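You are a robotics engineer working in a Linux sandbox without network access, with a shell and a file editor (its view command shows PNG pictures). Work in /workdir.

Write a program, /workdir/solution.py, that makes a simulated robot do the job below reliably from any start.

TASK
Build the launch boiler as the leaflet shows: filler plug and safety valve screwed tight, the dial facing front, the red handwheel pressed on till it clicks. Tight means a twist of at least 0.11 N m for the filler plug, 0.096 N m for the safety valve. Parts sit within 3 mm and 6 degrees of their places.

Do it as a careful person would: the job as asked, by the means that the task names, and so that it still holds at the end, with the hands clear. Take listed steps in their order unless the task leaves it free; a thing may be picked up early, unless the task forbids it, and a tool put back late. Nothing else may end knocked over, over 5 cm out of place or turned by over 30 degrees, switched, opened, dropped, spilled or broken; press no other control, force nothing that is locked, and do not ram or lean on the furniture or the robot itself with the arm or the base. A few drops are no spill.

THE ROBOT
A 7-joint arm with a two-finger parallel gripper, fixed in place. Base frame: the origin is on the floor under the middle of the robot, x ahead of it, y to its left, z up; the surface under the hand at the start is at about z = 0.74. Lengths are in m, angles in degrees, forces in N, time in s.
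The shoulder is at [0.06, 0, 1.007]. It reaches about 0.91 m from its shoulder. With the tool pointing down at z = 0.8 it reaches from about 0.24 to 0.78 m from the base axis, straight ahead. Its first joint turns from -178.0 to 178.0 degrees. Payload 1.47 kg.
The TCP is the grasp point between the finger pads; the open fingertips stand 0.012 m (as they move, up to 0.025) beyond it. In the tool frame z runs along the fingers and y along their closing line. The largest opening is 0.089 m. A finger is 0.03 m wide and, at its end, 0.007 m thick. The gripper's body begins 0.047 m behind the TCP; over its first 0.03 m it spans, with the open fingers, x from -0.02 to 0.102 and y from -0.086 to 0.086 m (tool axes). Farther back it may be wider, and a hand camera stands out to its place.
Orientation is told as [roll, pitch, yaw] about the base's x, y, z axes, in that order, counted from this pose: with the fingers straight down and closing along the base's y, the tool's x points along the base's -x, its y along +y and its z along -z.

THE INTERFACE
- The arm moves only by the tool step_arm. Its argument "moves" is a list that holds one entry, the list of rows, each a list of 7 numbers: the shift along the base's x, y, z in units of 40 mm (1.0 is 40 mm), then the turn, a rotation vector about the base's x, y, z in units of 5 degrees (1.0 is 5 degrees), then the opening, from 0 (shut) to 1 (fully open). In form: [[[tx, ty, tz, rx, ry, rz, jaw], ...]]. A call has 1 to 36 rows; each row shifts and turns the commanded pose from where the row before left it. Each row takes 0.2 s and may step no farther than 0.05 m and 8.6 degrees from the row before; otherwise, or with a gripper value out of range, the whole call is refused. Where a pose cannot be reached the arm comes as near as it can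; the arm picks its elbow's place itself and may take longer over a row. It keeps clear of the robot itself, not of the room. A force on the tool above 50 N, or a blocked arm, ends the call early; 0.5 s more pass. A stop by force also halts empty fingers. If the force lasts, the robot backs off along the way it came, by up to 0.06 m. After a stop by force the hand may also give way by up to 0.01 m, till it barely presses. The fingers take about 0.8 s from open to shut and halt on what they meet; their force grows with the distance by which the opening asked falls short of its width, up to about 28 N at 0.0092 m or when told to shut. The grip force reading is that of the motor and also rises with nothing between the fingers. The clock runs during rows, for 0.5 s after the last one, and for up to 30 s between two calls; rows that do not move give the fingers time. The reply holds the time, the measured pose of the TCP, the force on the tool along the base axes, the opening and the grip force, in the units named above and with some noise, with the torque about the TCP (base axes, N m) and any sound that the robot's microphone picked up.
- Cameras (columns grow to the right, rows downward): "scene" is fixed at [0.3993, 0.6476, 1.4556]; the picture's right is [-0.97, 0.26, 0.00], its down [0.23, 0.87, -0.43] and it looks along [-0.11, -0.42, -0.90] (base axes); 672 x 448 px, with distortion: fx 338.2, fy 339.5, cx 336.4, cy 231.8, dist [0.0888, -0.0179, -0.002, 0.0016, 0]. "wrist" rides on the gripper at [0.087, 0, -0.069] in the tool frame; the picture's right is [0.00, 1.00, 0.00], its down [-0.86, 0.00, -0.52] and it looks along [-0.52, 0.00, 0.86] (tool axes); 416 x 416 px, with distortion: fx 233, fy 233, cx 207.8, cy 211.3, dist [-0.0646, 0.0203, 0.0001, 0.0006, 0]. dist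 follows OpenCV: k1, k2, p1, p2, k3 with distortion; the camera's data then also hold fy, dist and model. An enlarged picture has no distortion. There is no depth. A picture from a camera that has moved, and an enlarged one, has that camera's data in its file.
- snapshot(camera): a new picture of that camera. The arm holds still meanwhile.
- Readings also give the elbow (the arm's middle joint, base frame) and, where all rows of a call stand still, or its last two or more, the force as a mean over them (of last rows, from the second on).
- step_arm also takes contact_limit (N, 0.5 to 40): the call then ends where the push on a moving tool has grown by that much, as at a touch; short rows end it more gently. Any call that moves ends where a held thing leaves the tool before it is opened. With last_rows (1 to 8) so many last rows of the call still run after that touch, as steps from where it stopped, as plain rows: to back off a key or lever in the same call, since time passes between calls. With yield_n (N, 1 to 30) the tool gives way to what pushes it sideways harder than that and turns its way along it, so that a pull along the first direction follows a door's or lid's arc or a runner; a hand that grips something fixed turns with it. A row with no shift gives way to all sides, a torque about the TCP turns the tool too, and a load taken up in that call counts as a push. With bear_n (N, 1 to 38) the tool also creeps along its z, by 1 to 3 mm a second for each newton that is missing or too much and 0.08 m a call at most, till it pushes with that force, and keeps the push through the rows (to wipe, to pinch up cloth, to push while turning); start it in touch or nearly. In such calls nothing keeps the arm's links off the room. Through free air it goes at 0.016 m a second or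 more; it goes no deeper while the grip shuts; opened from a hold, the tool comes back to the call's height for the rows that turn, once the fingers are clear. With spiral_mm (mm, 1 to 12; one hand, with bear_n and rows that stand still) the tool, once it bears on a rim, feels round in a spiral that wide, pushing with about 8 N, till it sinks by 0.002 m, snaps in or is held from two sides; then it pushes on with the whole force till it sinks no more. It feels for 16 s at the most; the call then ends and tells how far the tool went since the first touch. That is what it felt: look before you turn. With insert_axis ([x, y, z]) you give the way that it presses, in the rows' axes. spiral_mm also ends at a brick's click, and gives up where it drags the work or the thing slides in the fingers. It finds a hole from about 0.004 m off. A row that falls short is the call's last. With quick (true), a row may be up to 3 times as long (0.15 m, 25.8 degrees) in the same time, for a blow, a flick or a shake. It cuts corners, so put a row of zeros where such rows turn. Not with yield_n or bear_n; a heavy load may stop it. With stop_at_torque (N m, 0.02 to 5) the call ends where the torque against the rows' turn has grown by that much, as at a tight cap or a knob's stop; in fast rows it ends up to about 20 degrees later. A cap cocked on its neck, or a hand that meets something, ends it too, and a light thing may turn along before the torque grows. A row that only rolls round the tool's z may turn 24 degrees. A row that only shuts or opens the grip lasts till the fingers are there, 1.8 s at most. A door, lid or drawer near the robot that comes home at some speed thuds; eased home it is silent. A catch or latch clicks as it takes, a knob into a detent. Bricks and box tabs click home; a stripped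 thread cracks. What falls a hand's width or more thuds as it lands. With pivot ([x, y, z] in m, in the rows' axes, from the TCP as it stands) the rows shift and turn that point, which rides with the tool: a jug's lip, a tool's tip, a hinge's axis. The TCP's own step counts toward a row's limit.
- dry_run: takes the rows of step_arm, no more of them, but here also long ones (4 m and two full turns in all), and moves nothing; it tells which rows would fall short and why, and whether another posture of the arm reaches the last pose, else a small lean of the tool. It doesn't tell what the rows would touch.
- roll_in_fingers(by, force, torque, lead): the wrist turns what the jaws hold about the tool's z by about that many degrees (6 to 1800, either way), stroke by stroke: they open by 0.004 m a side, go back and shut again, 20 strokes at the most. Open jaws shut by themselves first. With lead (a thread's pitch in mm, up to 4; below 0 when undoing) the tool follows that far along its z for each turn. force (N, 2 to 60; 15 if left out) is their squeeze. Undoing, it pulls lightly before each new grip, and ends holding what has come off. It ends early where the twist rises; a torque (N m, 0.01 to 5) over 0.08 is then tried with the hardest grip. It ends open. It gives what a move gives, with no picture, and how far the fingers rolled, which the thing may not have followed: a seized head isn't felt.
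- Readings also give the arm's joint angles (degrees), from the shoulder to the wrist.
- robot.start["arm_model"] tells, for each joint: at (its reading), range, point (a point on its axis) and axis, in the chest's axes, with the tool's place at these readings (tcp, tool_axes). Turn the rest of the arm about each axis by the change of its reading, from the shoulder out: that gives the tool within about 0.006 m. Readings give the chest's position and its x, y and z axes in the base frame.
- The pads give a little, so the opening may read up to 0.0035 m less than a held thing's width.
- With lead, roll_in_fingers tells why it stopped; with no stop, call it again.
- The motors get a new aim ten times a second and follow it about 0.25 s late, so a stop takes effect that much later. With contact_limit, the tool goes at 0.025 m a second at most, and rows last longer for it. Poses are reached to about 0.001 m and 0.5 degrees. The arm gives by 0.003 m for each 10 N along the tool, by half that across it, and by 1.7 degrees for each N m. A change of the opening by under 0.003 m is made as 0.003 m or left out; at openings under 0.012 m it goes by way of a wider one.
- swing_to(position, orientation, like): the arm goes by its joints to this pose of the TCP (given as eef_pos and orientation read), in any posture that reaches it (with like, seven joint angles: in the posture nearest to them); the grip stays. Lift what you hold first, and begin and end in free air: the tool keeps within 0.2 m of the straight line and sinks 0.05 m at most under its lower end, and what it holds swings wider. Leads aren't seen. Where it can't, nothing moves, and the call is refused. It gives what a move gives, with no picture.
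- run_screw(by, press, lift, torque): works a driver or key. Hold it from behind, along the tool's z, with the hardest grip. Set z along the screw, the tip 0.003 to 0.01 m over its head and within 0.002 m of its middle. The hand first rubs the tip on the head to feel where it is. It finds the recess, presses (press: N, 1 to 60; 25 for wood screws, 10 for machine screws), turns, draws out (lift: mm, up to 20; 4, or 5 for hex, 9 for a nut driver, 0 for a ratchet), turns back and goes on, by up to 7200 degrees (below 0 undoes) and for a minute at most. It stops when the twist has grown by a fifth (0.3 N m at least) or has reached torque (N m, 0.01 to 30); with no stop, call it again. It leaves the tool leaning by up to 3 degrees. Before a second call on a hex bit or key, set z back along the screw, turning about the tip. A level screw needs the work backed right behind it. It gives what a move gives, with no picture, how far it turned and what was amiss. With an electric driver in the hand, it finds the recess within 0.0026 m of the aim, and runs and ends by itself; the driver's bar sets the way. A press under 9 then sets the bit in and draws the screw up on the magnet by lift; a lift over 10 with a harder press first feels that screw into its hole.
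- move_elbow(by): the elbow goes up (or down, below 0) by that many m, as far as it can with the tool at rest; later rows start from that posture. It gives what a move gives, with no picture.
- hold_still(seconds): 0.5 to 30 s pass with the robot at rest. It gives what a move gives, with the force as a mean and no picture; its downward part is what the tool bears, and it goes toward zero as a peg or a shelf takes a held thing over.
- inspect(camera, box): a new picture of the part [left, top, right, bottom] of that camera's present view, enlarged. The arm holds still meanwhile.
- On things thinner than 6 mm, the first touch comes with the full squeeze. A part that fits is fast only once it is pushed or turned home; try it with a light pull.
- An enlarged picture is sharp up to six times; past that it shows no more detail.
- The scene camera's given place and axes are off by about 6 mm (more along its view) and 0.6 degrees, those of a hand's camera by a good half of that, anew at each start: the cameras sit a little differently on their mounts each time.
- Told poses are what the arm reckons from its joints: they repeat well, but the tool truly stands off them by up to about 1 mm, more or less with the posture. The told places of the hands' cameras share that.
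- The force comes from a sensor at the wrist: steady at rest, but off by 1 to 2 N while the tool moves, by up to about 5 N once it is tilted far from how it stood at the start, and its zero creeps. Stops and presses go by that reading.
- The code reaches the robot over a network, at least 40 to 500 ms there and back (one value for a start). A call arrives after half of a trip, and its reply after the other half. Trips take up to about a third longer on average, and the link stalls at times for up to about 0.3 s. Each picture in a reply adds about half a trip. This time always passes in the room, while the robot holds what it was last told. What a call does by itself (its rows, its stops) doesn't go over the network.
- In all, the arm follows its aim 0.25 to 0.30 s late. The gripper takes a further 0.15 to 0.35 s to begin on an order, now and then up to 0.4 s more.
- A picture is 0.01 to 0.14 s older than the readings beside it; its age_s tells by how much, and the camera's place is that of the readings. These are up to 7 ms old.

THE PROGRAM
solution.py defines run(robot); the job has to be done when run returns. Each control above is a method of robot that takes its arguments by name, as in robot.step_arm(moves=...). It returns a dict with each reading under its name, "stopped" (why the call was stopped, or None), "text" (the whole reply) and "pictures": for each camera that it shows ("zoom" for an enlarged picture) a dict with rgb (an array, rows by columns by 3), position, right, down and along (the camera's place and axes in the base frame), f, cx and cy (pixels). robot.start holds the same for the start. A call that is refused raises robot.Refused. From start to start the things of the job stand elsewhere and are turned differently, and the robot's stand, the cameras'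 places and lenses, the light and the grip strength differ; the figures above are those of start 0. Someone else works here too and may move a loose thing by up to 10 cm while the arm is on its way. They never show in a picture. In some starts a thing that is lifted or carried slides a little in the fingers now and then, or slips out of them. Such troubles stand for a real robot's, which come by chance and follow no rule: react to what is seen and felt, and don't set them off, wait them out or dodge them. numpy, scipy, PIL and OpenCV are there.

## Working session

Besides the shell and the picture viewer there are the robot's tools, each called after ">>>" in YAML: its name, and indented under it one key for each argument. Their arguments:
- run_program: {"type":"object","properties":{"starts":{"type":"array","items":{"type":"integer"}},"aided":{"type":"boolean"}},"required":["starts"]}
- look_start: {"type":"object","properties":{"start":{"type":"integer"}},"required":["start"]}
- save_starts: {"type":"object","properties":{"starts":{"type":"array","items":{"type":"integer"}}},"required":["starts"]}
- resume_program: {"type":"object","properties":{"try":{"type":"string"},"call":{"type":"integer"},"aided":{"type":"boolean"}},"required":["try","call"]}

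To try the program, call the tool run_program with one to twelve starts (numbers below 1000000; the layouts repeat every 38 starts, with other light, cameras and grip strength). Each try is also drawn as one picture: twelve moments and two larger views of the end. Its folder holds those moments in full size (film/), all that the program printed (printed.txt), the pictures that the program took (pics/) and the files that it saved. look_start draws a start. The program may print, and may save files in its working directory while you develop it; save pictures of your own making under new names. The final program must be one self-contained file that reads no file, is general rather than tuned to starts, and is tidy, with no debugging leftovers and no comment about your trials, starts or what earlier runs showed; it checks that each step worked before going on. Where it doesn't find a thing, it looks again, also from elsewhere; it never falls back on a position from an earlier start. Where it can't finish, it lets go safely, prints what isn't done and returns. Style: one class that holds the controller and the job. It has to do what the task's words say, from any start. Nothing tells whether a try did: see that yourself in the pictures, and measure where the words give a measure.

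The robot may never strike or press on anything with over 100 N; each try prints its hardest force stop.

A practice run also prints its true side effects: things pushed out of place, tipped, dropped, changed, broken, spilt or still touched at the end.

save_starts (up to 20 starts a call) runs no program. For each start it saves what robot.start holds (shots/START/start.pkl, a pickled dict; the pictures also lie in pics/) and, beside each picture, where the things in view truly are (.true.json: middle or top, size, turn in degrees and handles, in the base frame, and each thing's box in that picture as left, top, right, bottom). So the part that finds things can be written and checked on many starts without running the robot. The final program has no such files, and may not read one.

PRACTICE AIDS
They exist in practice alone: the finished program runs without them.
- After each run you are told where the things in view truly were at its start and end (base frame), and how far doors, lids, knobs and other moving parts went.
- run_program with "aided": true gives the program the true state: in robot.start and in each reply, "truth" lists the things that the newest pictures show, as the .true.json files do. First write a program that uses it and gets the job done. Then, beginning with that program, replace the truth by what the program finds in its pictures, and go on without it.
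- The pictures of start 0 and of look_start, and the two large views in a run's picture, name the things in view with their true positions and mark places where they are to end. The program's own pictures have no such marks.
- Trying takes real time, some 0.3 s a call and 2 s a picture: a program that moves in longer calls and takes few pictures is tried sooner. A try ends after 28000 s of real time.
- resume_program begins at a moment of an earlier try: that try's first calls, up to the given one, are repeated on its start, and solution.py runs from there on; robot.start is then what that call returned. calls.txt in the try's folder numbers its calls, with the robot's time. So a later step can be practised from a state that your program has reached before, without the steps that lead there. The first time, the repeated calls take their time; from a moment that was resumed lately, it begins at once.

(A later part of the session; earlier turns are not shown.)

```bash
cd /workdir && cat src/30_vision.py src/35_finding.py
```

```text
# ------------------------------------------------------------------ pictures

PACKING = {np.dtype(np.uint8): 255, np.dtype(np.int16): 4096}


def stitched(tiles):
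    """Enlarged pictures from one place, evened out in brightness and joined into one."""
    f = tiles[0]['f']
    spans = [((np.array([(0, 0), t['rgb'].shape[1::-1]]) - (t['cx'], t['cy'])) * f / t['f']) for t in tiles]
    low, high = np.min(spans, axis=(0, 1)), np.max(spans, axis=(0, 1))
    rgb = np.zeros((*np.round(high - low).astype(int)[::-1], 3), np.float32)
    for tile, span in zip(tiles, spans):
        part = cv2.warpAffine(tile['rgb'].astype(np.float32), np.c_[np.eye(2) * f / tile['f'], span[0] - low],
                              rgb.shape[1::-1], borderValue=(np.nan,) * 3)
        both = (rgb[..., 1] > 0) & (part[..., 1] > 20) & (part[..., 1] < 230)
        if both.sum() > 200:
            part *= np.median(rgb[both, 1] / part[both, 1])
        rgb = np.where(np.isnan(part), rgb, part)
    return {**tiles[0], 'rgb': rgb, 'cx': -low[0], 'cy': -low[1]}


def packed(image, kind=np.uint8):
    """An image in whole numbers, which take less room; `sample` reads it back."""
    return np.rint(image * PACKING[np.dtype(kind)]).astype(kind)


def make_view(picture, lens):
    """An undistorted picture with its camera; `lens` is the correction to the camera's told pose."""
    told = pose(np.array(picture['position']) * 1000,
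                Rotation.from_matrix(np.array([picture[k] for k in ('right', 'down', 'along')]).T).as_matrix())
    rgb = cv2.GaussianBlur(picture['rgb'].astype(np.float32), (0, 0), 0.7)
    red, green, blue = np.log(rgb + 25).transpose(2, 0, 1)
    tones = packed(np.dstack([(red + green + blue) / 3, 1.5 * (red - green), 1.2 * (green - blue)]), np.int16)
    return SimpleNamespace(filled=rgb.max(2) > 0, tones=tones, told=told, T=told @ lens, f=picture['f'],
                           centre=np.array([picture['cx'], picture['cy']]), size=np.array(rgb.shape[1::-1]),
                           blockers=[], open=None, paints=None, play=1e-4)


def project(view, points):
    p = (np.asarray(points) - view.T[:3, 3]) @ view.T[:3, :3]
    return p[..., :2] / np.maximum(p[..., 2:], 1.0) * view.f + view.centre


def onto_level(view, pixels, height):
    """Where the rays through the pixels meet a level plane."""
    pixels = np.asarray(pixels, float)
    rays = np.concatenate([(pixels - view.centre) / view.f, np.ones_like(pixels[..., :1])], -1) @ view.T[:3, :3].T
    return view.T[:3, 3] + rays * (height - view.T[2, 3]) / np.minimum(rays[..., 2:], -1e-3)


def in_sight(view, points, margin=3):
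    pixels = project(view, points)
    seen = ((pixels > margin) & (pixels < view.size - 1 - margin)).all(1)
    for shape, T in view.blockers:
        back = inverse(T)
        eye, p = moved(back, view.T[:3, 3]), moved(back, points)
        near = seen & (np.linalg.norm(np.cross(unit(p - eye), shape.middle - eye), axis=1) < shape.reach)
        if near.any():
            seen[near] = ~hidden(shape, eye, p[near])
    return seen


def sample(image, pixels):
    pixels = pixels.astype(np.float32)
    values = cv2.remap(image, pixels[..., 0], pixels[..., 1], cv2.INTER_LINEAR, borderMode=cv2.BORDER_REPLICATE)
    return values / np.float32(PACKING[image.dtype])


def edges_in_view(shape, T, view):
    points, tangents = visible_edges(shape, moved(inverse(T), view.T[:3, 3]))
    world = moved(T, points)
    slant = np.linalg.norm(np.cross(tangents @ T[:3, :3].T, unit(world - view.T[:3, 3])), axis=1)
    seen = in_sight(view, world) & (slant > 0.25)
    return points[seen], tangents[seen]


def common_shift(merit, across):
    """The one shift in the picture, in steps of the search lines, that brings most of the model onto edges."""
    half = merit.shape[1] // 2
    shifts = np.mgrid[-half:half + 1, -half:half + 1].reshape(2, -1).T
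    shifts = shifts[np.linalg.norm(shifts, axis=1) <= half]
    some = slice(None, None, 1 + len(merit) // 250)
    wide = cv2.GaussianBlur(cv2.dilate(merit[some].astype(np.float32) ** 2, np.ones((1, 3))), (5, 1), 0)
    total = np.take_along_axis(wide, np.rint(across[some] @ shifts.T).astype(int) + half, 1).mean(0)
    return shifts[(total * (1 - 0.1 * (shifts ** 2).sum(1) / half ** 2)).argmax()]


def match_edges(view, T, points, tangents, reach):
    """Looks across each model edge, up to `reach` mm, for the picture's edge.

    Gives the gaps in mm, their weights, and how the gaps change with the thing's and the camera's pose."""
    C = inverse(view.T) @ T
    p, t = moved(C, points), tangents @ C[:3, :3].T
    pixels = p[:, :2] / p[:, 2:] * view.f + view.centre
    along = unit(t[:, :2] * p[:, 2:] - p[:, :2] * t[:, 2:])
    across = np.c_[-along[:, 1], along[:, 0]]
    pixel_size = p[:, 2] / view.f
    spread = max(reach / np.median(pixel_size), 1.5)
    stride = max(1.0, spread / 16)
    steps = np.arange(-np.ceil(spread / stride) - 2, np.ceil(spread / stride) + 3) * stride
    line = pixels[:, None] + steps[None, :, None] * across[:, None]
    side = max(1.5, min(4.0, 0.5 / np.median(pixel_size))) * along[:, None]
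    strips = [sample(view.tones, line + k * side) for k in (-1, 0, 1)]
    strip = sum(strips) / 3
    strength = np.linalg.norm(strip[:, 2:] - strip[:, :-2], axis=2)
    slant = np.linalg.norm(strips[2] - strips[0], axis=2)[:, 1:-1] / np.linalg.norm(side[0])
    left, here, right = strength[:, :-2], strength[:, 1:-1], strength[:, 2:]
    merit = here / (here + 0.1) * (here >= left) * (here > right) * (slant[:, 1:-1] < 0.6 * here + 0.01)
    off = steps[2:-2] if reach < 2.5 else 2.5 * (steps[2:-2] - (across @ common_shift(merit, across) * stride)[:, None])
    best = (merit * np.exp(-(off / (0.7 * spread)) ** 2)).argmax(1)
    pick = np.arange(len(best)), best
    fine = 0.5 * (right[pick] - left[pick]) / np.maximum(2 * here[pick] - left[pick] - right[pick], 1e-6)
    gaps = (steps[2:-2][best] + np.clip(fine, -0.5, 0.5) * stride) * pixel_size
    push = np.c_[across, -(across * p[:, :2]).sum(1) / p[:, 2]]
    own = push @ C[:3, :3]
    return SimpleNamespace(gaps=gaps, weights=merit[pick], pixel_size=pixel_size,
                           by_thing=np.c_[own, np.cross(points, own)], by_camera=-np.c_[push, np.cross(p, push)])


def robust(match, reach):
    scale = np.maximum(0.35 * reach, 0.6 * match.pixel_size)
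    return match.weights / (1 + (match.gaps / scale) ** 2) ** 2


def fit(shape, T, views, reaches=(3, 2, 1.2, 0.7, 0.5), give=(5, 5, 5, 10, 10, 10), about=None):
    """Moves the model onto its edges in the views, and each view sideways as far as its play allows.

    `give` is the model's freedom (mm, degrees) along its own axes, or along those of the frame `about`."""
    own = np.eye(4) if about is None else inverse(about) @ T
    R = own[:3, :3]
    carry = np.block([[R, np.cross(own[:3, 3], R.T).T], [0 * R, R]]) / np.r_[give[:3], np.radians(give[3:])][:, None]
    stiffness = np.diag(np.r_[np.zeros(6), np.repeat([view.play for view in views], 2) ** -2.0])
    stiffness[:6, :6] = carry.T @ carry
    start, slips = T, np.zeros(2 * len(views))
    for reach in reaches:
        seen = [(view, *edges_in_view(shape, T, view)) for view in views]
        for _ in range(3):
            H, g = stiffness.copy(), -stiffness @ np.r_[departure(start, T), slips]
            for k, (view, points, tangents) in enumerate(seen):
                if len(points) > 5:
                    m, columns = match_edges(view, T, points, tangents, reach), np.r_[0:6, 6 + 2 * k, 7 + 2 * k]
                    J, w = np.c_[m.by_thing, m.by_camera[:, :2]], robust(m, reach) / (0.4 + m.pixel_size) ** 2
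                    H[np.ix_(columns, columns)] += (J.T * w) @ J
                    g[columns] += (J.T * w) @ m.gaps
            step = np.linalg.solve(H, g)
            T, slips = nudged(T, step[:6]), slips + step[6:]
            for view, slip in zip(views, step[6:].reshape(-1, 2)):
                view.T = view.T @ shift(*slip)
    return T


def edge_support(shape, T, views):
    """The share of the model's edges in sight that lie on an edge of the pictures, and their number."""
    found = count = 0
    for view in views:
        points, tangents = edges_in_view(shape, T, view)
        if len(points) > 5:
            m = match_edges(view, T, points, tangents, 0.7)
            found += (np.minimum(m.weights / 0.4, 1) * (abs(m.gaps) < 0.35 + 0.5 * m.pixel_size)).sum()
            count += len(points)
    return found / max(count, 1), count


def fit_lens(things, views, lens, reaches, play=(4.0, 0.5)):
    """Fits the camera's seat on the hand together with the things, each a [shape, pose, views, give] list."""
    for view in views:
        view.T = view.told @ lens
    gives = np.array([np.repeat(play, 3)] + [thing[3] for thing in things], float) * np.repeat((1, np.pi / 180), 3)
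    starts = [lens] + [thing[1] for thing in things]
    for reach in reaches:
        seen = [[(view, *edges_in_view(shape, T, view)) for view in own] for shape, T, own, _ in things]
        for _ in range(3):
            H = np.diag(gives.ravel() ** -2)
            g = -H @ np.concatenate([departure(start, T) for start, T in zip(starts, [lens] + [thing[1] for thing in things])])
            for k, (_, T, _, _) in enumerate(things):
                columns = np.r_[0:6, 6 + 6 * k:12 + 6 * k]
                for view, points, tangents in seen[k]:
                    if len(points) > 5:
                        m = match_edges(view, T, points, tangents, reach)
                        J, w = np.c_[m.by_camera, m.by_thing], robust(m, reach) / (0.2 + m.pixel_size) ** 2
                        H[np.ix_(columns, columns)] += (J.T * w) @ J
                        g[columns] += (J.T * w) @ m.gaps
            step = np.linalg.solve(H, g)
            lens = nudged(lens, step[:6])
            for view in views:
                view.T = view.told @ lens
            for k, thing in enumerate(things):
                thing[1] = nudged(thing[1], step[6 + 6 * k:12 + 6 * k])
    return lens


# ------------------------------------------------------------------ finding things

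def top_view(view, frame, xs, ys, image, mask):
    """An image of the view laid onto the plane z = 0 of the frame, and where the mask leaves it in sight."""
    grid = np.stack([*np.meshgrid(xs, ys), np.zeros((len(ys), len(xs)))], -1)
    pixels = project(view, moved(frame, grid))
    return sample(image, pixels), (moved(inverse(view.T) @ frame, grid)[..., 2] > 1) & (sample(mask, pixels) > 0.99)


def uncovered(view, solids, margin):
    """A mask of where the picture shows none of the (shape, pose) pairs; flat ground doesn't count."""
    mask = np.pad(view.filled[1:-1, 1:-1], 1) * np.uint8(255)
    for shape, T in solids:
        for face in project(view, moved(T, shape.faces[~np.isin(shape.paints, ('wood', 'grey'))])):
            cv2.fillConvexPoly(mask, face.clip(-20000, 20000).astype(np.int32), 0)
    return cv2.erode(mask, np.ones((2 * margin + 1,) * 2, np.uint8))


def open_pixels(view):
    """A mask of where the picture is not covered by the hand."""
    if view.open is None:
        view.open = uncovered(view, view.blockers[:1], 5)
    return view.open


def tints(view, wood):
    """How much lighter, redder and yellower than the board each pixel is."""
    return np.moveaxis(view.tones / np.float32(PACKING[view.tones.dtype]) - wood, -1, 0)


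def board_guess(view, near, span, yaws, step):
    """The pose near the given one at which the bright, warm board with the dark bedplate on it stands out best."""
    xs, ys = np.arange(-370, 455, step), np.arange(-245, 150, step)
    pattern = np.zeros((len(ys), len(xs)), np.float32)
    for shape, value in ((SHAPES['board'], 1), (SHAPES['bedplate'], -0.5)):
        pattern[np.ix_((ys > shape.low[1]) & (ys < shape.high[1]), (xs > shape.low[0]) & (xs < shape.high[0]))] = value
    best = (-np.inf, None)
    for yaw in yaws:
        frame = near @ turn(Z, yaw)
        tones, seen = top_view(view, frame, *(np.arange(v[0] - span, v[-1] + span, step) for v in (xs, ys)),
                               view.tones, open_pixels(view))
        tones = tones - np.median(tones[seen], axis=0)
        wood = (np.tanh((tones[..., 1] - 0.05) / 0.1) + tones[..., 0]) * seen
        score = cv2.matchTemplate(wood.astype(np.float32), pattern - pattern.mean(), cv2.TM_CCORR)
        row, column = np.unravel_index(score.argmax(), score.shape)
        if score.max() > best[0]:
            best = (score.max(), frame @ shift(column * step - span, row * step - span))
    return best[1]


def leaflet_guess(views, board, wood):
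    """The pose of the leaflet, which leans back behind the board: where its white rim borders on something else."""
    rim = [(x, 5) for x in np.linspace(-205, 205, 14)] + [(s * 205, z) for s in (1, -1) for z in np.linspace(20, 150, 6)]
    beyond = [(x, -7) for x in np.linspace(-205, 205, 14)] + [(s * 218, z) for s in (1, -1) for z in np.linspace(20, 150, 6)]
    lean = turn(X, -30)
    spots = moved(lean, np.insert(np.array(rim + beyond), 1, 0, axis=1))
    places = moved(board, [(x, y, -BOARD_THICKNESS) for x in range(-300, 400, 8) for y in range(120, 380, 6)])
    papers = []
    for view in views:
        light, red, yellow = tints(view, wood)
        paper = expit((-0.1 - yellow) / 0.03) * expit((red + 0.29) / 0.03) * expit((light + 0.7) / 0.1)
        papers.append(np.dstack([packed(paper), open_pixels(view)]))
    best = (-np.inf, None)
    for yaw in np.arange(-40, 41, 2.5):
        R = (board @ turn(Z, yaw))[:3, :3]
        score = 0
        for view, paper in zip(views, papers):
            values = sample(paper, project(view, places[:, None] + spots @ R.T))
            inside, outside = np.split(values, 2, axis=1)
            score = score + ((inside[..., 0] - outside[..., 0]) * inside[..., 1] * outside[..., 1]).sum(1)
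        if score.max() > best[0]:
            best = (score.max(), pose(places[score.argmax()], R) @ lean)
    return best[1]
```

```bash
cd /workdir && cat src/37_search.py; cat st.py lg.sh
```

```text
def sphere(count):
    k = np.arange(count) + 0.5
    z, a = 1 - 2 * k / count, k * np.pi * (3 - 5 ** 0.5)
    return np.c_[np.sqrt(1 - z * z) * np.cos(a), np.sqrt(1 - z * z) * np.sin(a), z]


SIGHTS = sphere(300)
PAINTS = ('brass', 'copper', 'black', 'white', 'red', 'steel')


@lru_cache(None)
def attitudes(kind):
    """The turns in which a loose part is looked for."""
    if not KINDS[kind].round:
        ups = [Z, Y, -Y, X, -X, -Z] + [(turn(Z, a) @ turn(X, tilt))[:3, 2] for tilt in (14, 28) for a in range(0, 360, 60)]
        yaws = range(0, 360, 15) if kind == 'dial' else range(0, 360 if kind == 'barrel' else 180, 9)
        return np.array([(turn(Z, yaw) @ swing(up, Z))[:3, :3] for up in ups for yaw in yaws])
    level = [turn(Z, a)[:3, 0] for a in range(0, 360, 10)]
    return np.array([swing(Z, axis)[:3, :3] for axis in (Z, -Z, *level, *sphere(170))])


@lru_cache(None)
def template(kind, sight):
    """Edge points, their tangents, skin points and their paints, as a part shows them from one side."""
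    shape = SHAPES[kind]
    eye = shape.middle + 400 * SIGHTS[sight]
    points, tangents = visible_edges(shape, eye)
    facing = np.flatnonzero(shape.skin_normals @ SIGHTS[sight] > 0.35)
    facing = facing[np.linspace(0, len(facing) - 1, 120).astype(int)]
    facing = facing[~hidden(shape, eye, shape.skin[facing])]
    facing = facing[np.linspace(0, len(facing) - 1, 30).astype(int)]
    some = np.linspace(0, len(points) - 1, 70).astype(int)
    return (points[some] - shape.middle, tangents[some], shape.skin[facing] - shape.middle,
            np.array([PAINTS.index(paint) for paint in shape.skin_paints[facing]]))


def patch_about(view, centre, half=110, scale=0.8):
    """A cut-out that faces the centre: the strength of its edges in eight directions, and its paints."""
    sight = unit(view.T[:3, 3] - centre)
    right = unit(np.cross(sight, view.T[:3, 1]))
    axes = np.array([right, np.cross(right, sight)])
    steps = np.arange(-half, half + 1) * scale
    pixels = project(view, centre + np.stack(np.meshgrid(steps, steps), -1) @ axes)
    tones, seen = sample(view.tones, pixels), sample(open_pixels(view), pixels)
    gx, gy = (cv2.Sobel(tones, -1, *order, scale=0.25) for order in ((1, 0), (0, 1)))
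    a, b = (gx * gx - gy * gy).sum(2), 2 * (gx * gy).sum(2)
    strength = np.hypot(a, b) ** 0.5
    merit = seen * strength ** 2 / (strength ** 2 + 0.1 ** 2) * (strength > 0.6 * cv2.dilate(strength, np.ones((3, 3))))
    normal = np.arctan2(b, a)
    edges = [merit * np.maximum(0, -np.cos(normal - k * np.pi / 4)) ** 2 for k in range(8)]
    return SimpleNamespace(sight=sight, axes=axes / scale, half=half, scale=scale, edges=np.array(edges, np.float32),
                           paints=sample(view.paints, pixels).transpose(2, 0, 1) * seen)


def search(kind, centre, lifts, patches, count=3):
    """The best few poses of a part near the centre, with its lowest point at one of the given heights."""
    shape, turns = SHAPES[kind], attitudes(kind)
    step = max(1.6, shape.reach / 11)
    grid = np.arange(-6, 7) * step
    shifts = np.array([(x, y, z - centre[2]) for x in grid for y in grid for z in lifts if np.hypot(x, y) < 6.3 * step])
    stand = -((shape.cloud[::3] - shape.middle) @ turns[:, 2].T).min(0)
    total = 0
    for patch in patches:
        size, blur = 2 * patch.half + 1, 2 * round(0.4 * step / patch.scale) + 1
        maps = np.array([cv2.blur(cv2.dilate(e, np.ones((blur, blur))), (blur, blur)) for e in patch.edges] + list(patch.paints))
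        seen = [template(kind, sight) for sight in ((patch.sight @ turns) @ SIGHTS.T).argmax(1)]
        points, tangents, skin, paints = (np.array(one) for one in zip(*seen))
        flat = np.einsum('ij,njk->nki', patch.axes, turns)
        along = tangents @ flat
        layers = np.c_[np.rint(np.arctan2(along[..., 1], along[..., 0]) * 8 / np.pi).astype(int) % 8, 8 + paints]
        pixels = np.concatenate([points, skin], 1) @ flat + stand[:, None, None] * patch.axes[:, 2] + patch.half
        index = layers * size * size + np.rint(pixels).astype(int) @ (1, size)
        offsets = np.rint(shifts @ patch.axes.T).astype(int) @ (1, size)
        maps = packed(maps)
        values = np.array([maps.take(row[:, None] + offsets, mode='clip') for row in index])
        total = total + values[:, :70].mean(1, dtype=np.float32) + 0.5 * values[:, 70:].mean(1, dtype=np.float32)
    found, best = [], total.max(1)
    for _ in range(count):
        n = best.argmax()
        middle = centre + shifts[total[n].argmax()] + Z * stand[n]
        found.append((best[n] / 255 / len(patches), pose(middle, turns[n]) @ pose(-shape.middle)))
        alike = turns[:, :, 2] @ turns[n][:, 2] > 0.88
        if not KINDS[kind].round:
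            alike &= turns[:, :, 0] @ turns[n][:, 0] > 0.88
        best[alike] = 0
    return found


def wood_tone(views, board):
    """The board's colour, against which all other colours are judged."""
    spots = moved(board, [(x, y, 0) for x in range(-320, 410, 8) for y in range(-195, 105, 8)])
    tones = np.vstack([sample(view.tones, project(view, spots[in_sight(view, spots)])[None])[0] for view in views])
    return np.median(tones[tones[:, 0] > np.median(tones[:, 0]) - 0.15], axis=0)


def paint_maps(view, wood):
    """How much each pixel looks like each of the PAINTS."""
    light, red, yellow = tints(view, wood)
    not_green, scarlet = expit((red + 0.32) / 0.03), expit((red - 2 * yellow - 0.8) / 0.1)
    return np.dstack([packed(expit((yellow - 0.15) / 0.04) * expit((yellow + 0.15 - red) / 0.05)),
                      packed(expit((red - 0.25) / 0.05) * expit((red - yellow - 0.08) / 0.05) * (1 - scarlet)),
                      packed(expit((-0.68 - light) / 0.08) * expit((0.02 - yellow) / 0.04) * not_green),
                      packed(expit((-0.13 - yellow) / 0.035) * expit((light + 0.12) / 0.08) * not_green),
                      packed(scarlet), packed(np.full_like(light, 0.6))])


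def paint_layers(views, frame, xs, ys, known):
    """At a few heights over the frame, how well the views agree on each paint, leaving out known things."""
    masks = [uncovered(view, known, 3) & open_pixels(view) for view in views]
    layers = {}
    for height in (-5, 7, 19):
        total, count = 0, 0
        for view, mask in zip(views, masks):
            shares, seen = top_view(view, frame @ shift(z=height), xs, ys, view.paints, mask)
            eye = moved(inverse(frame), view.T[:3, 3])
            weight = np.float32(seen * view.f ** 2 / ((xs - eye[0]) ** 2 + (ys[:, None] - eye[1]) ** 2 + eye[2] ** 2))[..., None]
            total, count = total + weight * np.log(shares + 0.08), count + weight
        layers[height] = np.exp((total - 0.75) / (count + 0.3)) - 0.08
    return layers


def blobs(layers, xs, ys, kind):
    """The places, best first, at which a patch of the part's paint and size stands out."""
    size = max(3.5, SHAPES[kind].reach / 4) / (xs[1] - xs[0])
    planes = [layer[..., PAINTS.index(KINDS[kind].paint)] for layer in layers.values()]
    peaks = np.array([cv2.GaussianBlur(p, (0, 0), size) - 0.8 * cv2.GaussianBlur(p, (0, 0), 2 * size + 7) for p in planes])
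    best = peaks.max(0)
    rows, columns = np.nonzero((best > 0.02) & (best >= cv2.dilate(best, np.ones((9, 9)))))
    return np.c_[xs[columns], ys[rows], np.array(list(layers))[peaks.argmax(0)[rows, columns]]][np.argsort(-best[rows, columns])]


def paint_match(shape, T, view):
    """How well the model's paints agree with the picture, and how much of them lies just outside its outline."""
    eye = moved(inverse(T), view.T[:3, 3])
    front = np.flatnonzero(np.einsum('ij,ij->i', shape.normals, shape.faces[:, 0] - eye) < 0)
    front = front[np.argsort(-np.linalg.norm(shape.faces[front].mean(1) - eye, axis=1))]
    scale = np.linalg.norm(eye - shape.middle) / view.f / 0.5
    corners = project(view, moved(T, shape.faces[front])) * scale
    low = corners.min((0, 1)) - 12
    labels = np.full(np.ceil(corners.max((0, 1)) + 12 - low).astype(int)[::-1], 255, np.uint8)
    for face, paint in zip(np.rint(corners - low).astype(np.int32), shape.paints[front]):
        cv2.fillConvexPoly(labels, face, PAINTS.index(paint))
    pixels = (np.stack(np.meshgrid(*map(np.arange, labels.shape[::-1])), -1) + low) / scale
    paints, seen = sample(view.paints, pixels), sample(open_pixels(view), pixels) > 0.9
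    away = cv2.distanceTransform((labels == 255).astype(np.uint8), cv2.DIST_L2, 3)
    inside, round_it = seen & (away == 0), seen & (away > 3) & (away < 9)
    if inside.sum() < 30 or round_it.sum() < 30:
        return None
    return paints[inside, labels[inside]].mean(), paints[round_it, np.bincount(labels[inside]).argmax()].mean()


def rate(kind, T, views):
    """How well a pose explains the views: the share of edges found, the paints, and the worth of it all."""
    shape = SHAPES[kind]
    support, count = edge_support(shape, T, views)
    matches = [m for m in (paint_match(shape, T, view) for view in views) if m is not None]
    inside, outside = np.mean(matches, axis=0) if matches else (0, 0)
    worth = max(0, support - 0.3) * count / len(views) * (inside - outside + 0.1)
    return SimpleNamespace(kind=kind, T=T, views=views, support=support, inside=inside, outside=outside, worth=worth)


def fitted(kind, T, views, *how, **options):
    """The rated result of a fit; the views themselves stay as they are."""
    views = [SimpleNamespace(**vars(view)) for view in views]
    return rate(kind, fit(SHAPES[kind], T, views, *how, **options), views)


def best_views(views, centre, count=3):
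    corners = centre + np.array([(0, 0, 0), (20, 20, 10), (-20, 20, 10), (20, -20, 10), (-20, -20, 10)])
    clear = [view for view in views if in_sight(view, corners).sum() >= 4]
    return sorted(clear, key=lambda view: np.linalg.norm(view.T[:3, 3] - centre) / view.f)[:count]


def about_middle(kind, T, step):
    middle = SHAPES[kind].middle
    return T @ pose(middle) @ step @ pose(-middle)


def polished(kind, T, views, reaches=(3, 2, 1.2, 0.7)):
    """The best of the fits that start from the pose, from its mirror poses and from poses a little off."""
    shape = SHAPES[kind]
    along = np.eye(3)[(shape.high - shape.low).argmax()] * shape.reach / 7
    steps = [np.eye(4), turn(X, 180), pose(along), pose(-along), swing(Z, T[2, :3] * np.sign(T[2, 2] + 1e-6))]
    steps += [turn(Z, a) for a in {'valve': (15, 30, 45), 'dial': (180,)}.get(kind, ())]
    fits = [fitted(kind, about_middle(kind, T, step), views, (4, *reaches), (8, 8, 8, 15, 15, 15)) for step in steps]
    return max(fits, key=lambda one: one.worth)


def sightings(kind, places, views, board):
    """Rated poses of a part near the places, best first."""
    rough = []
    for place in places:
        own = best_views(views, place)
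        if len(own) > 1:
            patches = [patch_about(view, place) for view in own]
            spot = moved(inverse(board), place)
            top = BOARD_THICKNESS * (np.maximum(SHAPES['bedplate'].low - spot, spot - SHAPES['bedplate'].high)[:2].max() < 25)
            lifts = board[2, 3] + top + np.array([-12, -8, -4, 0, 3])
            rough += [(score, T, own) for score, T in search(kind, place, lifts, patches)]
    rough.sort(key=lambda one: -one[0])
    rated = [fitted(kind, T, own, (5, 3, 2, 1.2, 0.7), (6, 6, 6, 12, 12, 12)) for _, T, own in rough[:12]]
    return sorted(rated, key=lambda one: -one.worth)


def overlap(shape, T, other, other_T):
    """The share of a shape's skin that lies in another's bounds."""
    p = moved(inverse(other_T) @ T, shape.skin)
    return ((p > other.low) & (p < other.high)).all(1).mean()


def find_parts(kinds, views, board, xs, ys, known):
    """Finds as many of the parts as the views show, the most telling ones first."""
    kinds, found = list(kinds), []
    for least in (0.5, 0.42):
        solids = known + [(SHAPES[one.kind], one.T) for one in found]
        layers = paint_layers(views, board, xs, ys, solids)
        candidates = [one for kind in set(kinds) for one in sightings(
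            kind, moved(board, blobs(layers, xs, ys, kind)[:KINDS[kind].rivals]), views, board)]
        for one in sorted(candidates, key=lambda one: -one.worth):
            shape = SHAPES[one.kind]
            if one.kind in kinds and one.inside > one.outside + 0.1 and not any(
                    max(overlap(shape, one.T, SHAPES[other.kind], other.T), overlap(SHAPES[other.kind], other.T, shape, one.T)) > 0.25
                    for other in found):
                one = max(one, polished(one.kind, one.T, one.views), key=lambda one: one.worth)
                if one.support > least:
                    found.append(one)
                    kinds.remove(one.kind)
                    for view in views:
                        view.blockers.append((shape, one.T))
        if not kinds:
            break
    return found
import re,sys,glob,collections,numpy as np
np.set_printoptions(precision=1,suppress=True,linewidth=200)
H=collections.defaultdict(list);S=collections.defaultdict(list);A=collections.defaultdict(list)
for run in sorted(sum((glob.glob('runs/%s_*'%a) for a in sys.argv[1:]),[])):
    f=glob.glob(run+'/log.txt') or [run+'/printed.txt']
    cur=[];
    for l in open(f[0]):
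        m=re.search(r'== done (.*) cpu',l)
        if m:
            n=m.group(1)
            h=[(x,y) for x,y in cur if x in('seated','STUCK')]
            H[n].append('/'.join(('!' if x=='STUCK' else '')+y for x,y in h))
            S[n].append('/'.join(y for x,y in cur if x=='sits')); A[n].append(sum(float(y) for x,y in cur if x=='as'))
            cur=[]
        m=re.search(r'\] (seated|STUCK|sits) \(\S+ \S+ (\S+) ',l)
        if m: cur.append(m.groups())
        m=re.search(r'\] assembly \[\s*\S+\s+\S+\s+([-\d.]+)\s*\]',l)
        if m: cur.append(('as',m.group(1)))
for n in H: print('%-13s touch'%n,' '.join(H[n]),'| sits',' '.join(S[n]),'| dz %.1f'%np.median(A[n]))
grep -v -E '^(eef_pos|orientation|joint|elbow|chest|width|grasp_force|wrist_force|stopped in)' runs/$1/printed.txt | sed 's/; the commanded pose.*got//; s/; the commanded pose is now the measured one//; s/stopped: stopped in//; s/the force on the tool changed by as much as was asked/contact/' | cut -c1-170
```

```bash
cd /workdir && python st.py 018; sh lg.sh 018_start33 | awk '/done barrel/{f=1} f' | cut -c1-260 | head -150
```

```text
burner        touch 0.5 0.9 0.4 0.3 0.2 0.1 0.5 0.7 | sits 0.4 0.3 0.3 -0.2 0.2 0.2 0.9 0.2 | dz 0.2
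wick 1        touch 0.6 0.0 0.3 1.0 0.4 0.8 -0.6 1.1 | sits -0.4 0.3 0.2 0.2 -0.2 0.1 0.4 -0.3 | dz 0.1
wick 2        touch 0.3 0.3 -0.2 0.1 -0.1 0.7 -0.5 0.1 | sits 0.2 0.3 -0.1 -0.1 0.2 0.2 0.2 0.7 | dz 0.3
saddle 1      touch -0.2 -1.1 0.2 0.2 0.1 0.1 -0.5 0.6 | sits -0.4 -0.2 -0.3 -0.4 -0.9 -0.2 -0.4 -0.3 | dz -0.2
saddle 2      touch -0.6 -0.0 -0.2 1.0 1.5 1.6 -0.6 0.8 | sits 0.3 -0.2 -0.3 -0.2 0.6 -0.3 -0.2 0.1 | dz -0.4
shield 1      touch 0.0 0.2 -0.2 !5.6/!5.4/!4.7/!4.9/-0.2 0.0 0.2 !2.9/1.6 0.7 | sits 0.1 0.2 0.2 0.2 0.3 0.1 0.1 -0.1 | dz 0.2
shield 2      touch -0.3 !6.8/!6.9/!3.7 0.2 !4.2/!4.4/!4.1 -0.1 -1.1 !2.0/1.8 0.6 | sits -0.1 -0.0 0.2 0.0 0.1 0.0 0.1 0.1 | dz 0.3
barrel        touch 0.3 0.3 0.5 0.0 -0.1 -0.2 0.3 1.0 | sits 0.0 0.3 0.6 -0.1 0.0 0.2 0.4 0.3 | dz 0.0
plug          touch 0.2 0.5 0.7 0.3 1.0 -0.4 -0.1 -0.7 | sits 0.3/0.6 -0.1/-0.3 -0.1/0.1 0.1/-0.8 0.9/1.9 0.3/-0.4 0.1/-0.7 -0.0/0.3 | dz -0.2
valve         touch 0.7 0.6 0.8 0.1 1.4 0.8 | sits 0.5/-0.4 0.2/0.5 -0.2/0.7 -0.2/-0.7 0.6/1.3 0.6/-0.2 | dz 0.2
dome          touch 1.0 -1.2 -0.1 0.1 1.3 1.0 | sits 0.6 -0.3 0.0/0.2 0.1 0.9 0.6 | dz -0.1
dial          touch 0.9 1.0 0.8 0.3 1.7 !2.4/!1.9 | sits 0.7 0.4 -0.0 0.4 0.3 0.2 | dz -0.2
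wheel         touch !-35.3/!-30.3 -33.1 -14.2 2.5 -29.6 -22.9 | sits 3.4/2.4/2.2 2.5/0.8 2.4/1.5 0.9 2.7/1.6 2.5/1.3 | dz 0.4
separator     touch -0.9 -0.8 0.3 0.3 0.5 -0.8 | sits -0.5 -0.6 0.0 -0.3 0.5 -0.6 | dz -0.2
separator top touch 0.5 0.4 -0.0 0.0 0.6 0.0 | sits 0.5 -0.2 0.7 -0.3 0.0 -0.2 | dz -0.2
bend          touch !12.6/!12.7/-0.7 0.5 !1.8/1.5 1.2 1.5 0.7 | sits 0.2 0.4 0.3 0.3 0.4 -0.2 | dz -0.1
funnel        touch !2.1/!2.0 1.4 !2.1/1.7 1.1 !2.0/!2.4 !2.3/!2.6 | sits 0.9 0.4 1.0 0.5 0.8 0.8 | dz -0.5
funnel top    touch -1.6 -0.9 -0.8 -0.8 -1.6 -0.6 | sits -1.6 -0.6 -1.1 -0.7 -1.2 -0.7 | dz 1.6
[443 752s p93] == done barrel cpu 63
[449 777s p95] travel off 2.512820562444828 [  44.   40.  -20.   86.   -2.   46. -122.]
[451 778s p96] located plug (236.8 -23.3 2.4 | 0.6 17.4 45.0) s0.97 i0.96 o0.10 moved 1.3
[451 778s p96] plan plug final cost 1.4 pitch 0 w22 open 35/35 tip [ 0.  0. 12.] lean 1 0
[454 795s p96] travel off 2.5155849387240803 [ 50.  58. -44.  67.  39.  70.  37.]
[456 797s p97] hover (236.6 -23.6 2.9 | 0.1 15.0 45.0) s0.98 last 0.97
[464 809s p97] grip w21.7 of 22.0 27.9 [-0.3  0.   0.4] [ 0.2 -0.2]
[468 823s p97] travel off 3.1939788398286817 [  59.   41.  -15.   68.   10.   72. -106.]
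[470 824s p98] in hand s0.85 (-0.2 0.0 -0.1 | 0.0 -0.1 0.0) slid s0.96 (-1.1 -0.1 0.7 | -0.1 1.1 0.0) i0.98 o0.44 SLID
[471 824s p99] assembly [-0.1  0.5  0.1] yaw -0.04 bedplate [-0. -0. -0.] s0.65 n139 barrel [0.4 0.  0. ] s0.64 n506
[472 827s p99] travel off 3.3192548040106815 [  59.   41.  -15.   68.   10.   72. -105.]
[474 828s p100] in hand s0.97 (0.0 -0.0 0.0 | -0.2 -0.1 0.0) slid s0.97 (-0.0 -0.0 0.0 | -0.2 -0.0 0.0) i0.99 o0.45 
[475 828s p101] assembly [-0.2  0.2  0. ] yaw -0.02 bedplate [-0.  0. -0.] s0.58 n141 barrel [ 0. -0.  0.] s0.66 n506
[476 831s p101] travel off 3.3118460543834196 [  59.   41.  -15.   68.    9.   72. -105.]
[478 832s p102] in hand s0.94 (-0.0 -0.0 -0.0 | -0.1 -0.0 0.0) slid s0.95 (-0.2 -0.0 0.2 | -0.1 -0.1 0.0) i0.99 o0.45 
[479 832s p103] assembly [ 0.1 -0.2  0.1] yaw -0.01 bedplate [ 0.  0. -0.] s0.60 n140 barrel [ 0. -0.  0.] s0.62 n519
[490 848s p103] lower 0.2,-0.5,15.7:0.0,0.0,0.0 -0.1,0.5,13.1:0.1,0.0,0.1 -0.3,-0.3,9.8:0.0,0.2,0.3 0.8,0.6,7.1:0.1,0.0,-0.2 -0.5,-0.6,4.5:0.2,0.2,0.1 0.5,0.6,3.4:-0.2,0.
[490 848s p103] seated (0.7 -0.6 -0.4 | -0.1 -0.2 -0.1) [-0.5 -1.2  4. ]
[495 854s p104] sits (0.1 0.1 0.3 | -0.2 0.5 -0.0) s1.00 n71
[497 859s p104] travel off 3.0382027522945223 [ 65.  42. -26.  64.  18.  77. -49.]
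[499 861s p105] assembly [-0.2  0.6 -0.6] yaw 0.02 bedplate [-0. -0. -0.] s0.60 n261 barrel [-0.1  0.  -0. ] s0.53 n413
[505 940s p105] roll (-1.4 -0.2 1.2 | -1.2 -0.7 119.4) 77.1 the twist at the wrist rose to the torque asked for 1069.0 
[506 952s p105] EXTRA 0.15 the twist at the wrist rose to the torque asked for 1.0 [-0.05, -0.04, 0.0] 
[507 964s p105] EXTRA 0.2 the twist at the wrist rose to the torque asked for 1.0 [-0.04, -0.07, -0.02] 
[508 977s p105] EXTRA 0.25 the twist at the wrist rose to the torque asked for 16.0 [-0.03, -0.06, -0.01] 
[509 998s p105] EXTRA 0.3 None 200.0 [-0.03, -0.02, 0.0] 
[510 1017s p105] EXTRA 0.4 None 200.0 [-0.05, -0.07, 0.0] 
[514 1021s p106] sits (0.3 0.1 -0.4 | -0.5 1.2 -1.4) s0.94 n71
[514 1021s p106] tight True True
[514 1021s p106] == done plug cpu 70
[520 1038s p109] located valve (262.5 -120.9 6.9 | 87.5 92.3 7.3) s0.78 i0.84 o0.05 moved 0.7
[520 1038s p109] plan valve via cost 2.0 pitch 82 w15 open 28/28 tip [1.9 0.  0.6] lean 5 8
[523 1053s p110] hover (262.4 -121.2 7.6 | 87.7 92.3 6.8) s0.75 last 0.76
[529 1064s p110] grip w0.0 of 15.2 21.8 [0.4 0.4 6.8] [-0.1  0.4]
the fingers missed the valve
[538 1089s p113] located valve (263.8 -119.8 7.9 | 89.2 94.5 5.6) s0.79 i0.84 o0.05 moved 1.4
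[538 1089s p113] plan valve via cost 2.0 pitch 82 w15 open 28/28 tip [1.9 0.  0.6] lean 7 8
[541 1104s p114] hover (263.1 -120.2 8.5 | 88.9 93.6 5.1) s0.77 last 0.79
[547 1113s p114] grip w0.0 of 15.2 21.6 [0.8 0.3 7. ] [-0.  -0.4]
the fingers missed the valve
[556 1138s p117] located valve (263.6 -119.6 8.5 | 89.6 95.6 6.1) s0.76 i0.83 o0.05 moved 0.6
[556 1138s p117] plan valve via cost 2.0 pitch 82 w15 open 28/28 tip [1.9 0.  0.6] lean 7 8
[559 1152s p118] hover (263.1 -119.8 8.6 | 88.9 94.9 6.4) s0.76 last 0.79
[567 1165s p118] grip w0.0 of 15.2 21.7 [ 0.7 -1.5  7.5] [0.5 0.4]
the fingers missed the valve
[576 1190s p121] located valve (257.5 -119.8 9.2 | 89.8 95.9 5.7) s0.73 i0.76 o0.07 moved 6.0
[576 1190s p121] plan valve via cost 2.0 pitch 82 w15 open 28/28 tip [-1.1  0.   0.2] lean 7 8
[579 1204s p122] hover (257.4 -120.0 9.8 | 89.4 96.3 5.7) s0.75 last 0.80
[584 1213s p122] grip w16.3 of 15.2 27.7 [-0.1 -0.2 -0.1] [-0.3  0.2]
[588 1223s p123] in hand s0.87 (-0.2 -0.0 -0.1 | 0.1 0.6 -0.2) slid s0.87 (-0.4 -0.0 0.2 | 0.1 1.0 -0.2) i0.88 o0.05 
[590 1227s p123]  row 6: contact [-0.1 -0.1 -0.1]
[590 1227s p123] down (-0.6 -1.0 -1.6 | -0.2 0.2 -0.1)
[600 1256s p126] located valve (-108.2 -139.7 8.1 | 89.4 -169.3 100.7) s0.76 i0.91 o0.04 moved 2.9
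[600 1256s p126] plan valve final cost 4.0 pitch 52 w15 open 28/28 tip [4.7 0.  8.9] lean 37 52
[603 1263s p127] hover (-108.3 -139.8 8.4 | 89.6 -169.4 100.6) s0.78 last 0.83
[608 1271s p127] grip w11.8 of 15.2 23.7 [-0.4  1.1  3.8] [-0.2  0.3]
[612 1281s p128] in hand s0.63 (0.1 -0.1 -0.0 | -0.0 -0.3 -0.0) slid s0.74 (0.8 -0.0 3.3 | 0.0 -2.6 -0.0) i0.70 o0.28 SLID
[613 1281s p129] assembly [-0.1 -0.7 -1.1] yaw -0.04 bedplate [ 0. -0. -0.] s0.98 n64 barrel [ 0.4  0.1 -0. ] s0.60 n367
[625 1298s p129] lower -0.2,0.3,15.9:0.0,0.0,0.0 0.1,-0.7,12.9:0.0,-0.2,0.1 0.3,0.3,10.3:0.2,0.1,0.1 0.3,-0.8,7.2:0.0,0.0,-0.2 0.3,0.5,6.2:-0.1,-0.7,2.9 0.4,0.5,6.1:-0.3,
[625 1298s p129] STUCK (-0.0 0.5 6.1 | 0.2 0.3 0.3) [0.  0.2 4.9]
[629 1304s p130] in hand s0.74 (0.0 -0.0 0.0 | -0.0 0.1 0.0) slid s0.75 (0.5 -0.0 1.9 | 0.1 -0.3 -0.0) i0.70 o0.26 
[630 1304s p131] assembly [ 0.   0.  -0.3] yaw -0.04 bedplate [ 0. -0. -0.] s0.98 n62 barrel [-0.2  0.1 -0. ] s0.60 n380
[643 1322s p131] lower 0.4,0.1,15.9:0.0,0.0,0.0 -0.6,-0.0,12.7:-0.1,-0.3,-0.2 0.6,0.0,9.2:0.1,-0.2,-0.2 -0.2,0.1,7.2:0.0,-0.1,0.1 -0.1,0.2,6.6:-0.2,-0.7,2.9 -0.1,0.2,6.5:
[643 1322s p131] STUCK (0.2 0.1 6.4 | 0.2 0.3 -0.3) [-0.2  0.   4.5]
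[647 1327s p132] in hand s0.78 (-0.0 -0.0 0.0 | 0.0 0.0 0.0) slid s0.76 (0.0 -0.0 0.5 | 0.0 -0.2 -0.0) i0.72 o0.25 
[648 1327s p133] assembly [ 0.1 -0.1  0. ] yaw -0.04 bedplate [ 0. -0. -0.] s0.98 n62 barrel [0.1 0.  0. ] s0.62 n371
[658 1341s p133] lower -0.3,-0.1,15.4:0.0,0.0,0.0 -0.2,-0.2,13.2:0.0,0.2,0.3 0.1,0.6,10.3:0.0,0.1,0.3 0.4,-0.2,6.7:-0.1,0.4,0.1 0.5,0.1,6.5:-0.3,-0.4,3.7 0.4,-0.0,6.4:0.9
[659 1352s p133]  row 3: it sank and bears again, or is held from two sides [-1.   0.8  0. ]
[659 1352s p133] spiral -0.9936310262490906
[662 1356s p133] lower 3.5,-1.5,-1.0:-1.0,0.8,0.9 3.8,-1.0,-1.4:-0.7,1.2,1.4 3.6,-0.5,-2.8:-0.6,1.0,2.2 3.7,-0.5,-2.9:-0.8,0.3,4.2
[662 1356s p133] seated (3.0 2.3 -2.9 | 0.0 0.5 -2.0) [-0.8  0.3  4.2]
[667 1362s p134] sits (-0.0 -0.0 0.1 | 0.2 -0.1 -0.0) s0.32 n138
[672 1370s p135] assembly [ 0.6 -0.3  1.1] yaw 0.02 bedplate [ 0. -0.  0.] s0.57 n365 barrel [-0.4  0.   0. ] s0.65 n597
[672 1370s p135] sits (0.0 -0.0 -0.2 | 0.0 0.1 0.0) s0.13 n146
[678 1385s p136] assembly [-1.1  0.8  0.4] yaw 0.05 bedplate [-0.  0.  0.] s0.58 n293 barrel [ 0.8 -0.1  0. ] s0.67 n559
[678 1385s p136] sits (0.0 -0.0 0.0 | 0.0 0.1 0.0) s0.15 n148
the valve does not sit in its place
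[685 1410s p139] located valve (3.2 0.2 97.7 | 2.0 97.6 -10.1) s0.41 i0.82 o0.30 moved 9.2
[735 1475s p150] travel off 2.7717726208120785 [ 40.  38.  24.  47. -16.  97. -78.]
the valve was not found
the valve was not found
[862 1641s p180] travel off 2.516129627326908 [ 40.  38.  23.  47. -15.  97. -78.]
the valve was not found
[883 1677s p185] travel off 2.696733978078119 [ 50.  54. -13.  27.   3. 106. 126.]
[889 1681s p186] travel off 2.7848828119917797 [ 43.  31.  -8.  68.   7.  80. 103.]
[903 1706s p189] travel off 2.5483825365651738 [ 36.  41.  -3.  39.   3. 100.  79.]
[912 1712s p191] travel off 2.9582203931151465 [ 28.  35.  -8.  53. -10.  80.  48.]
[938 1733s p197] travel off 2.507597145738025 [ 50.  47.  30.  34.  -4.  94. -66.]
the valve was not found
[951 1769s p200] travel off 2.505175311236988 [ 51.  52. -13.  31.   2. 104. 126.]
[957 1773s p201] travel off 2.5146495187764293 [ 44.  31. -10.  69.   8.  80. 103.]
[963 1795s p202] travel off 2.8212212217495245 [ 66.  35.  -5.  50.   4.  95. 127.]
the valve was not found
mem 310
Traceback (most recent call last):
  File "solution.py", line 1945, in run
    b.build()
    ~~~~~~~^^
  File "solution.py", line 1889, in build
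    self.install(self.things[name])
    ~~~~~~~~~~~~^^^^^^^^^^^^^^^^^^^
  File "solution.py", line 1877, in install
    raise Setback(f'the {part.name} could not be put in its place')
<run_path>.Setback: the valve could not be put in its place
```

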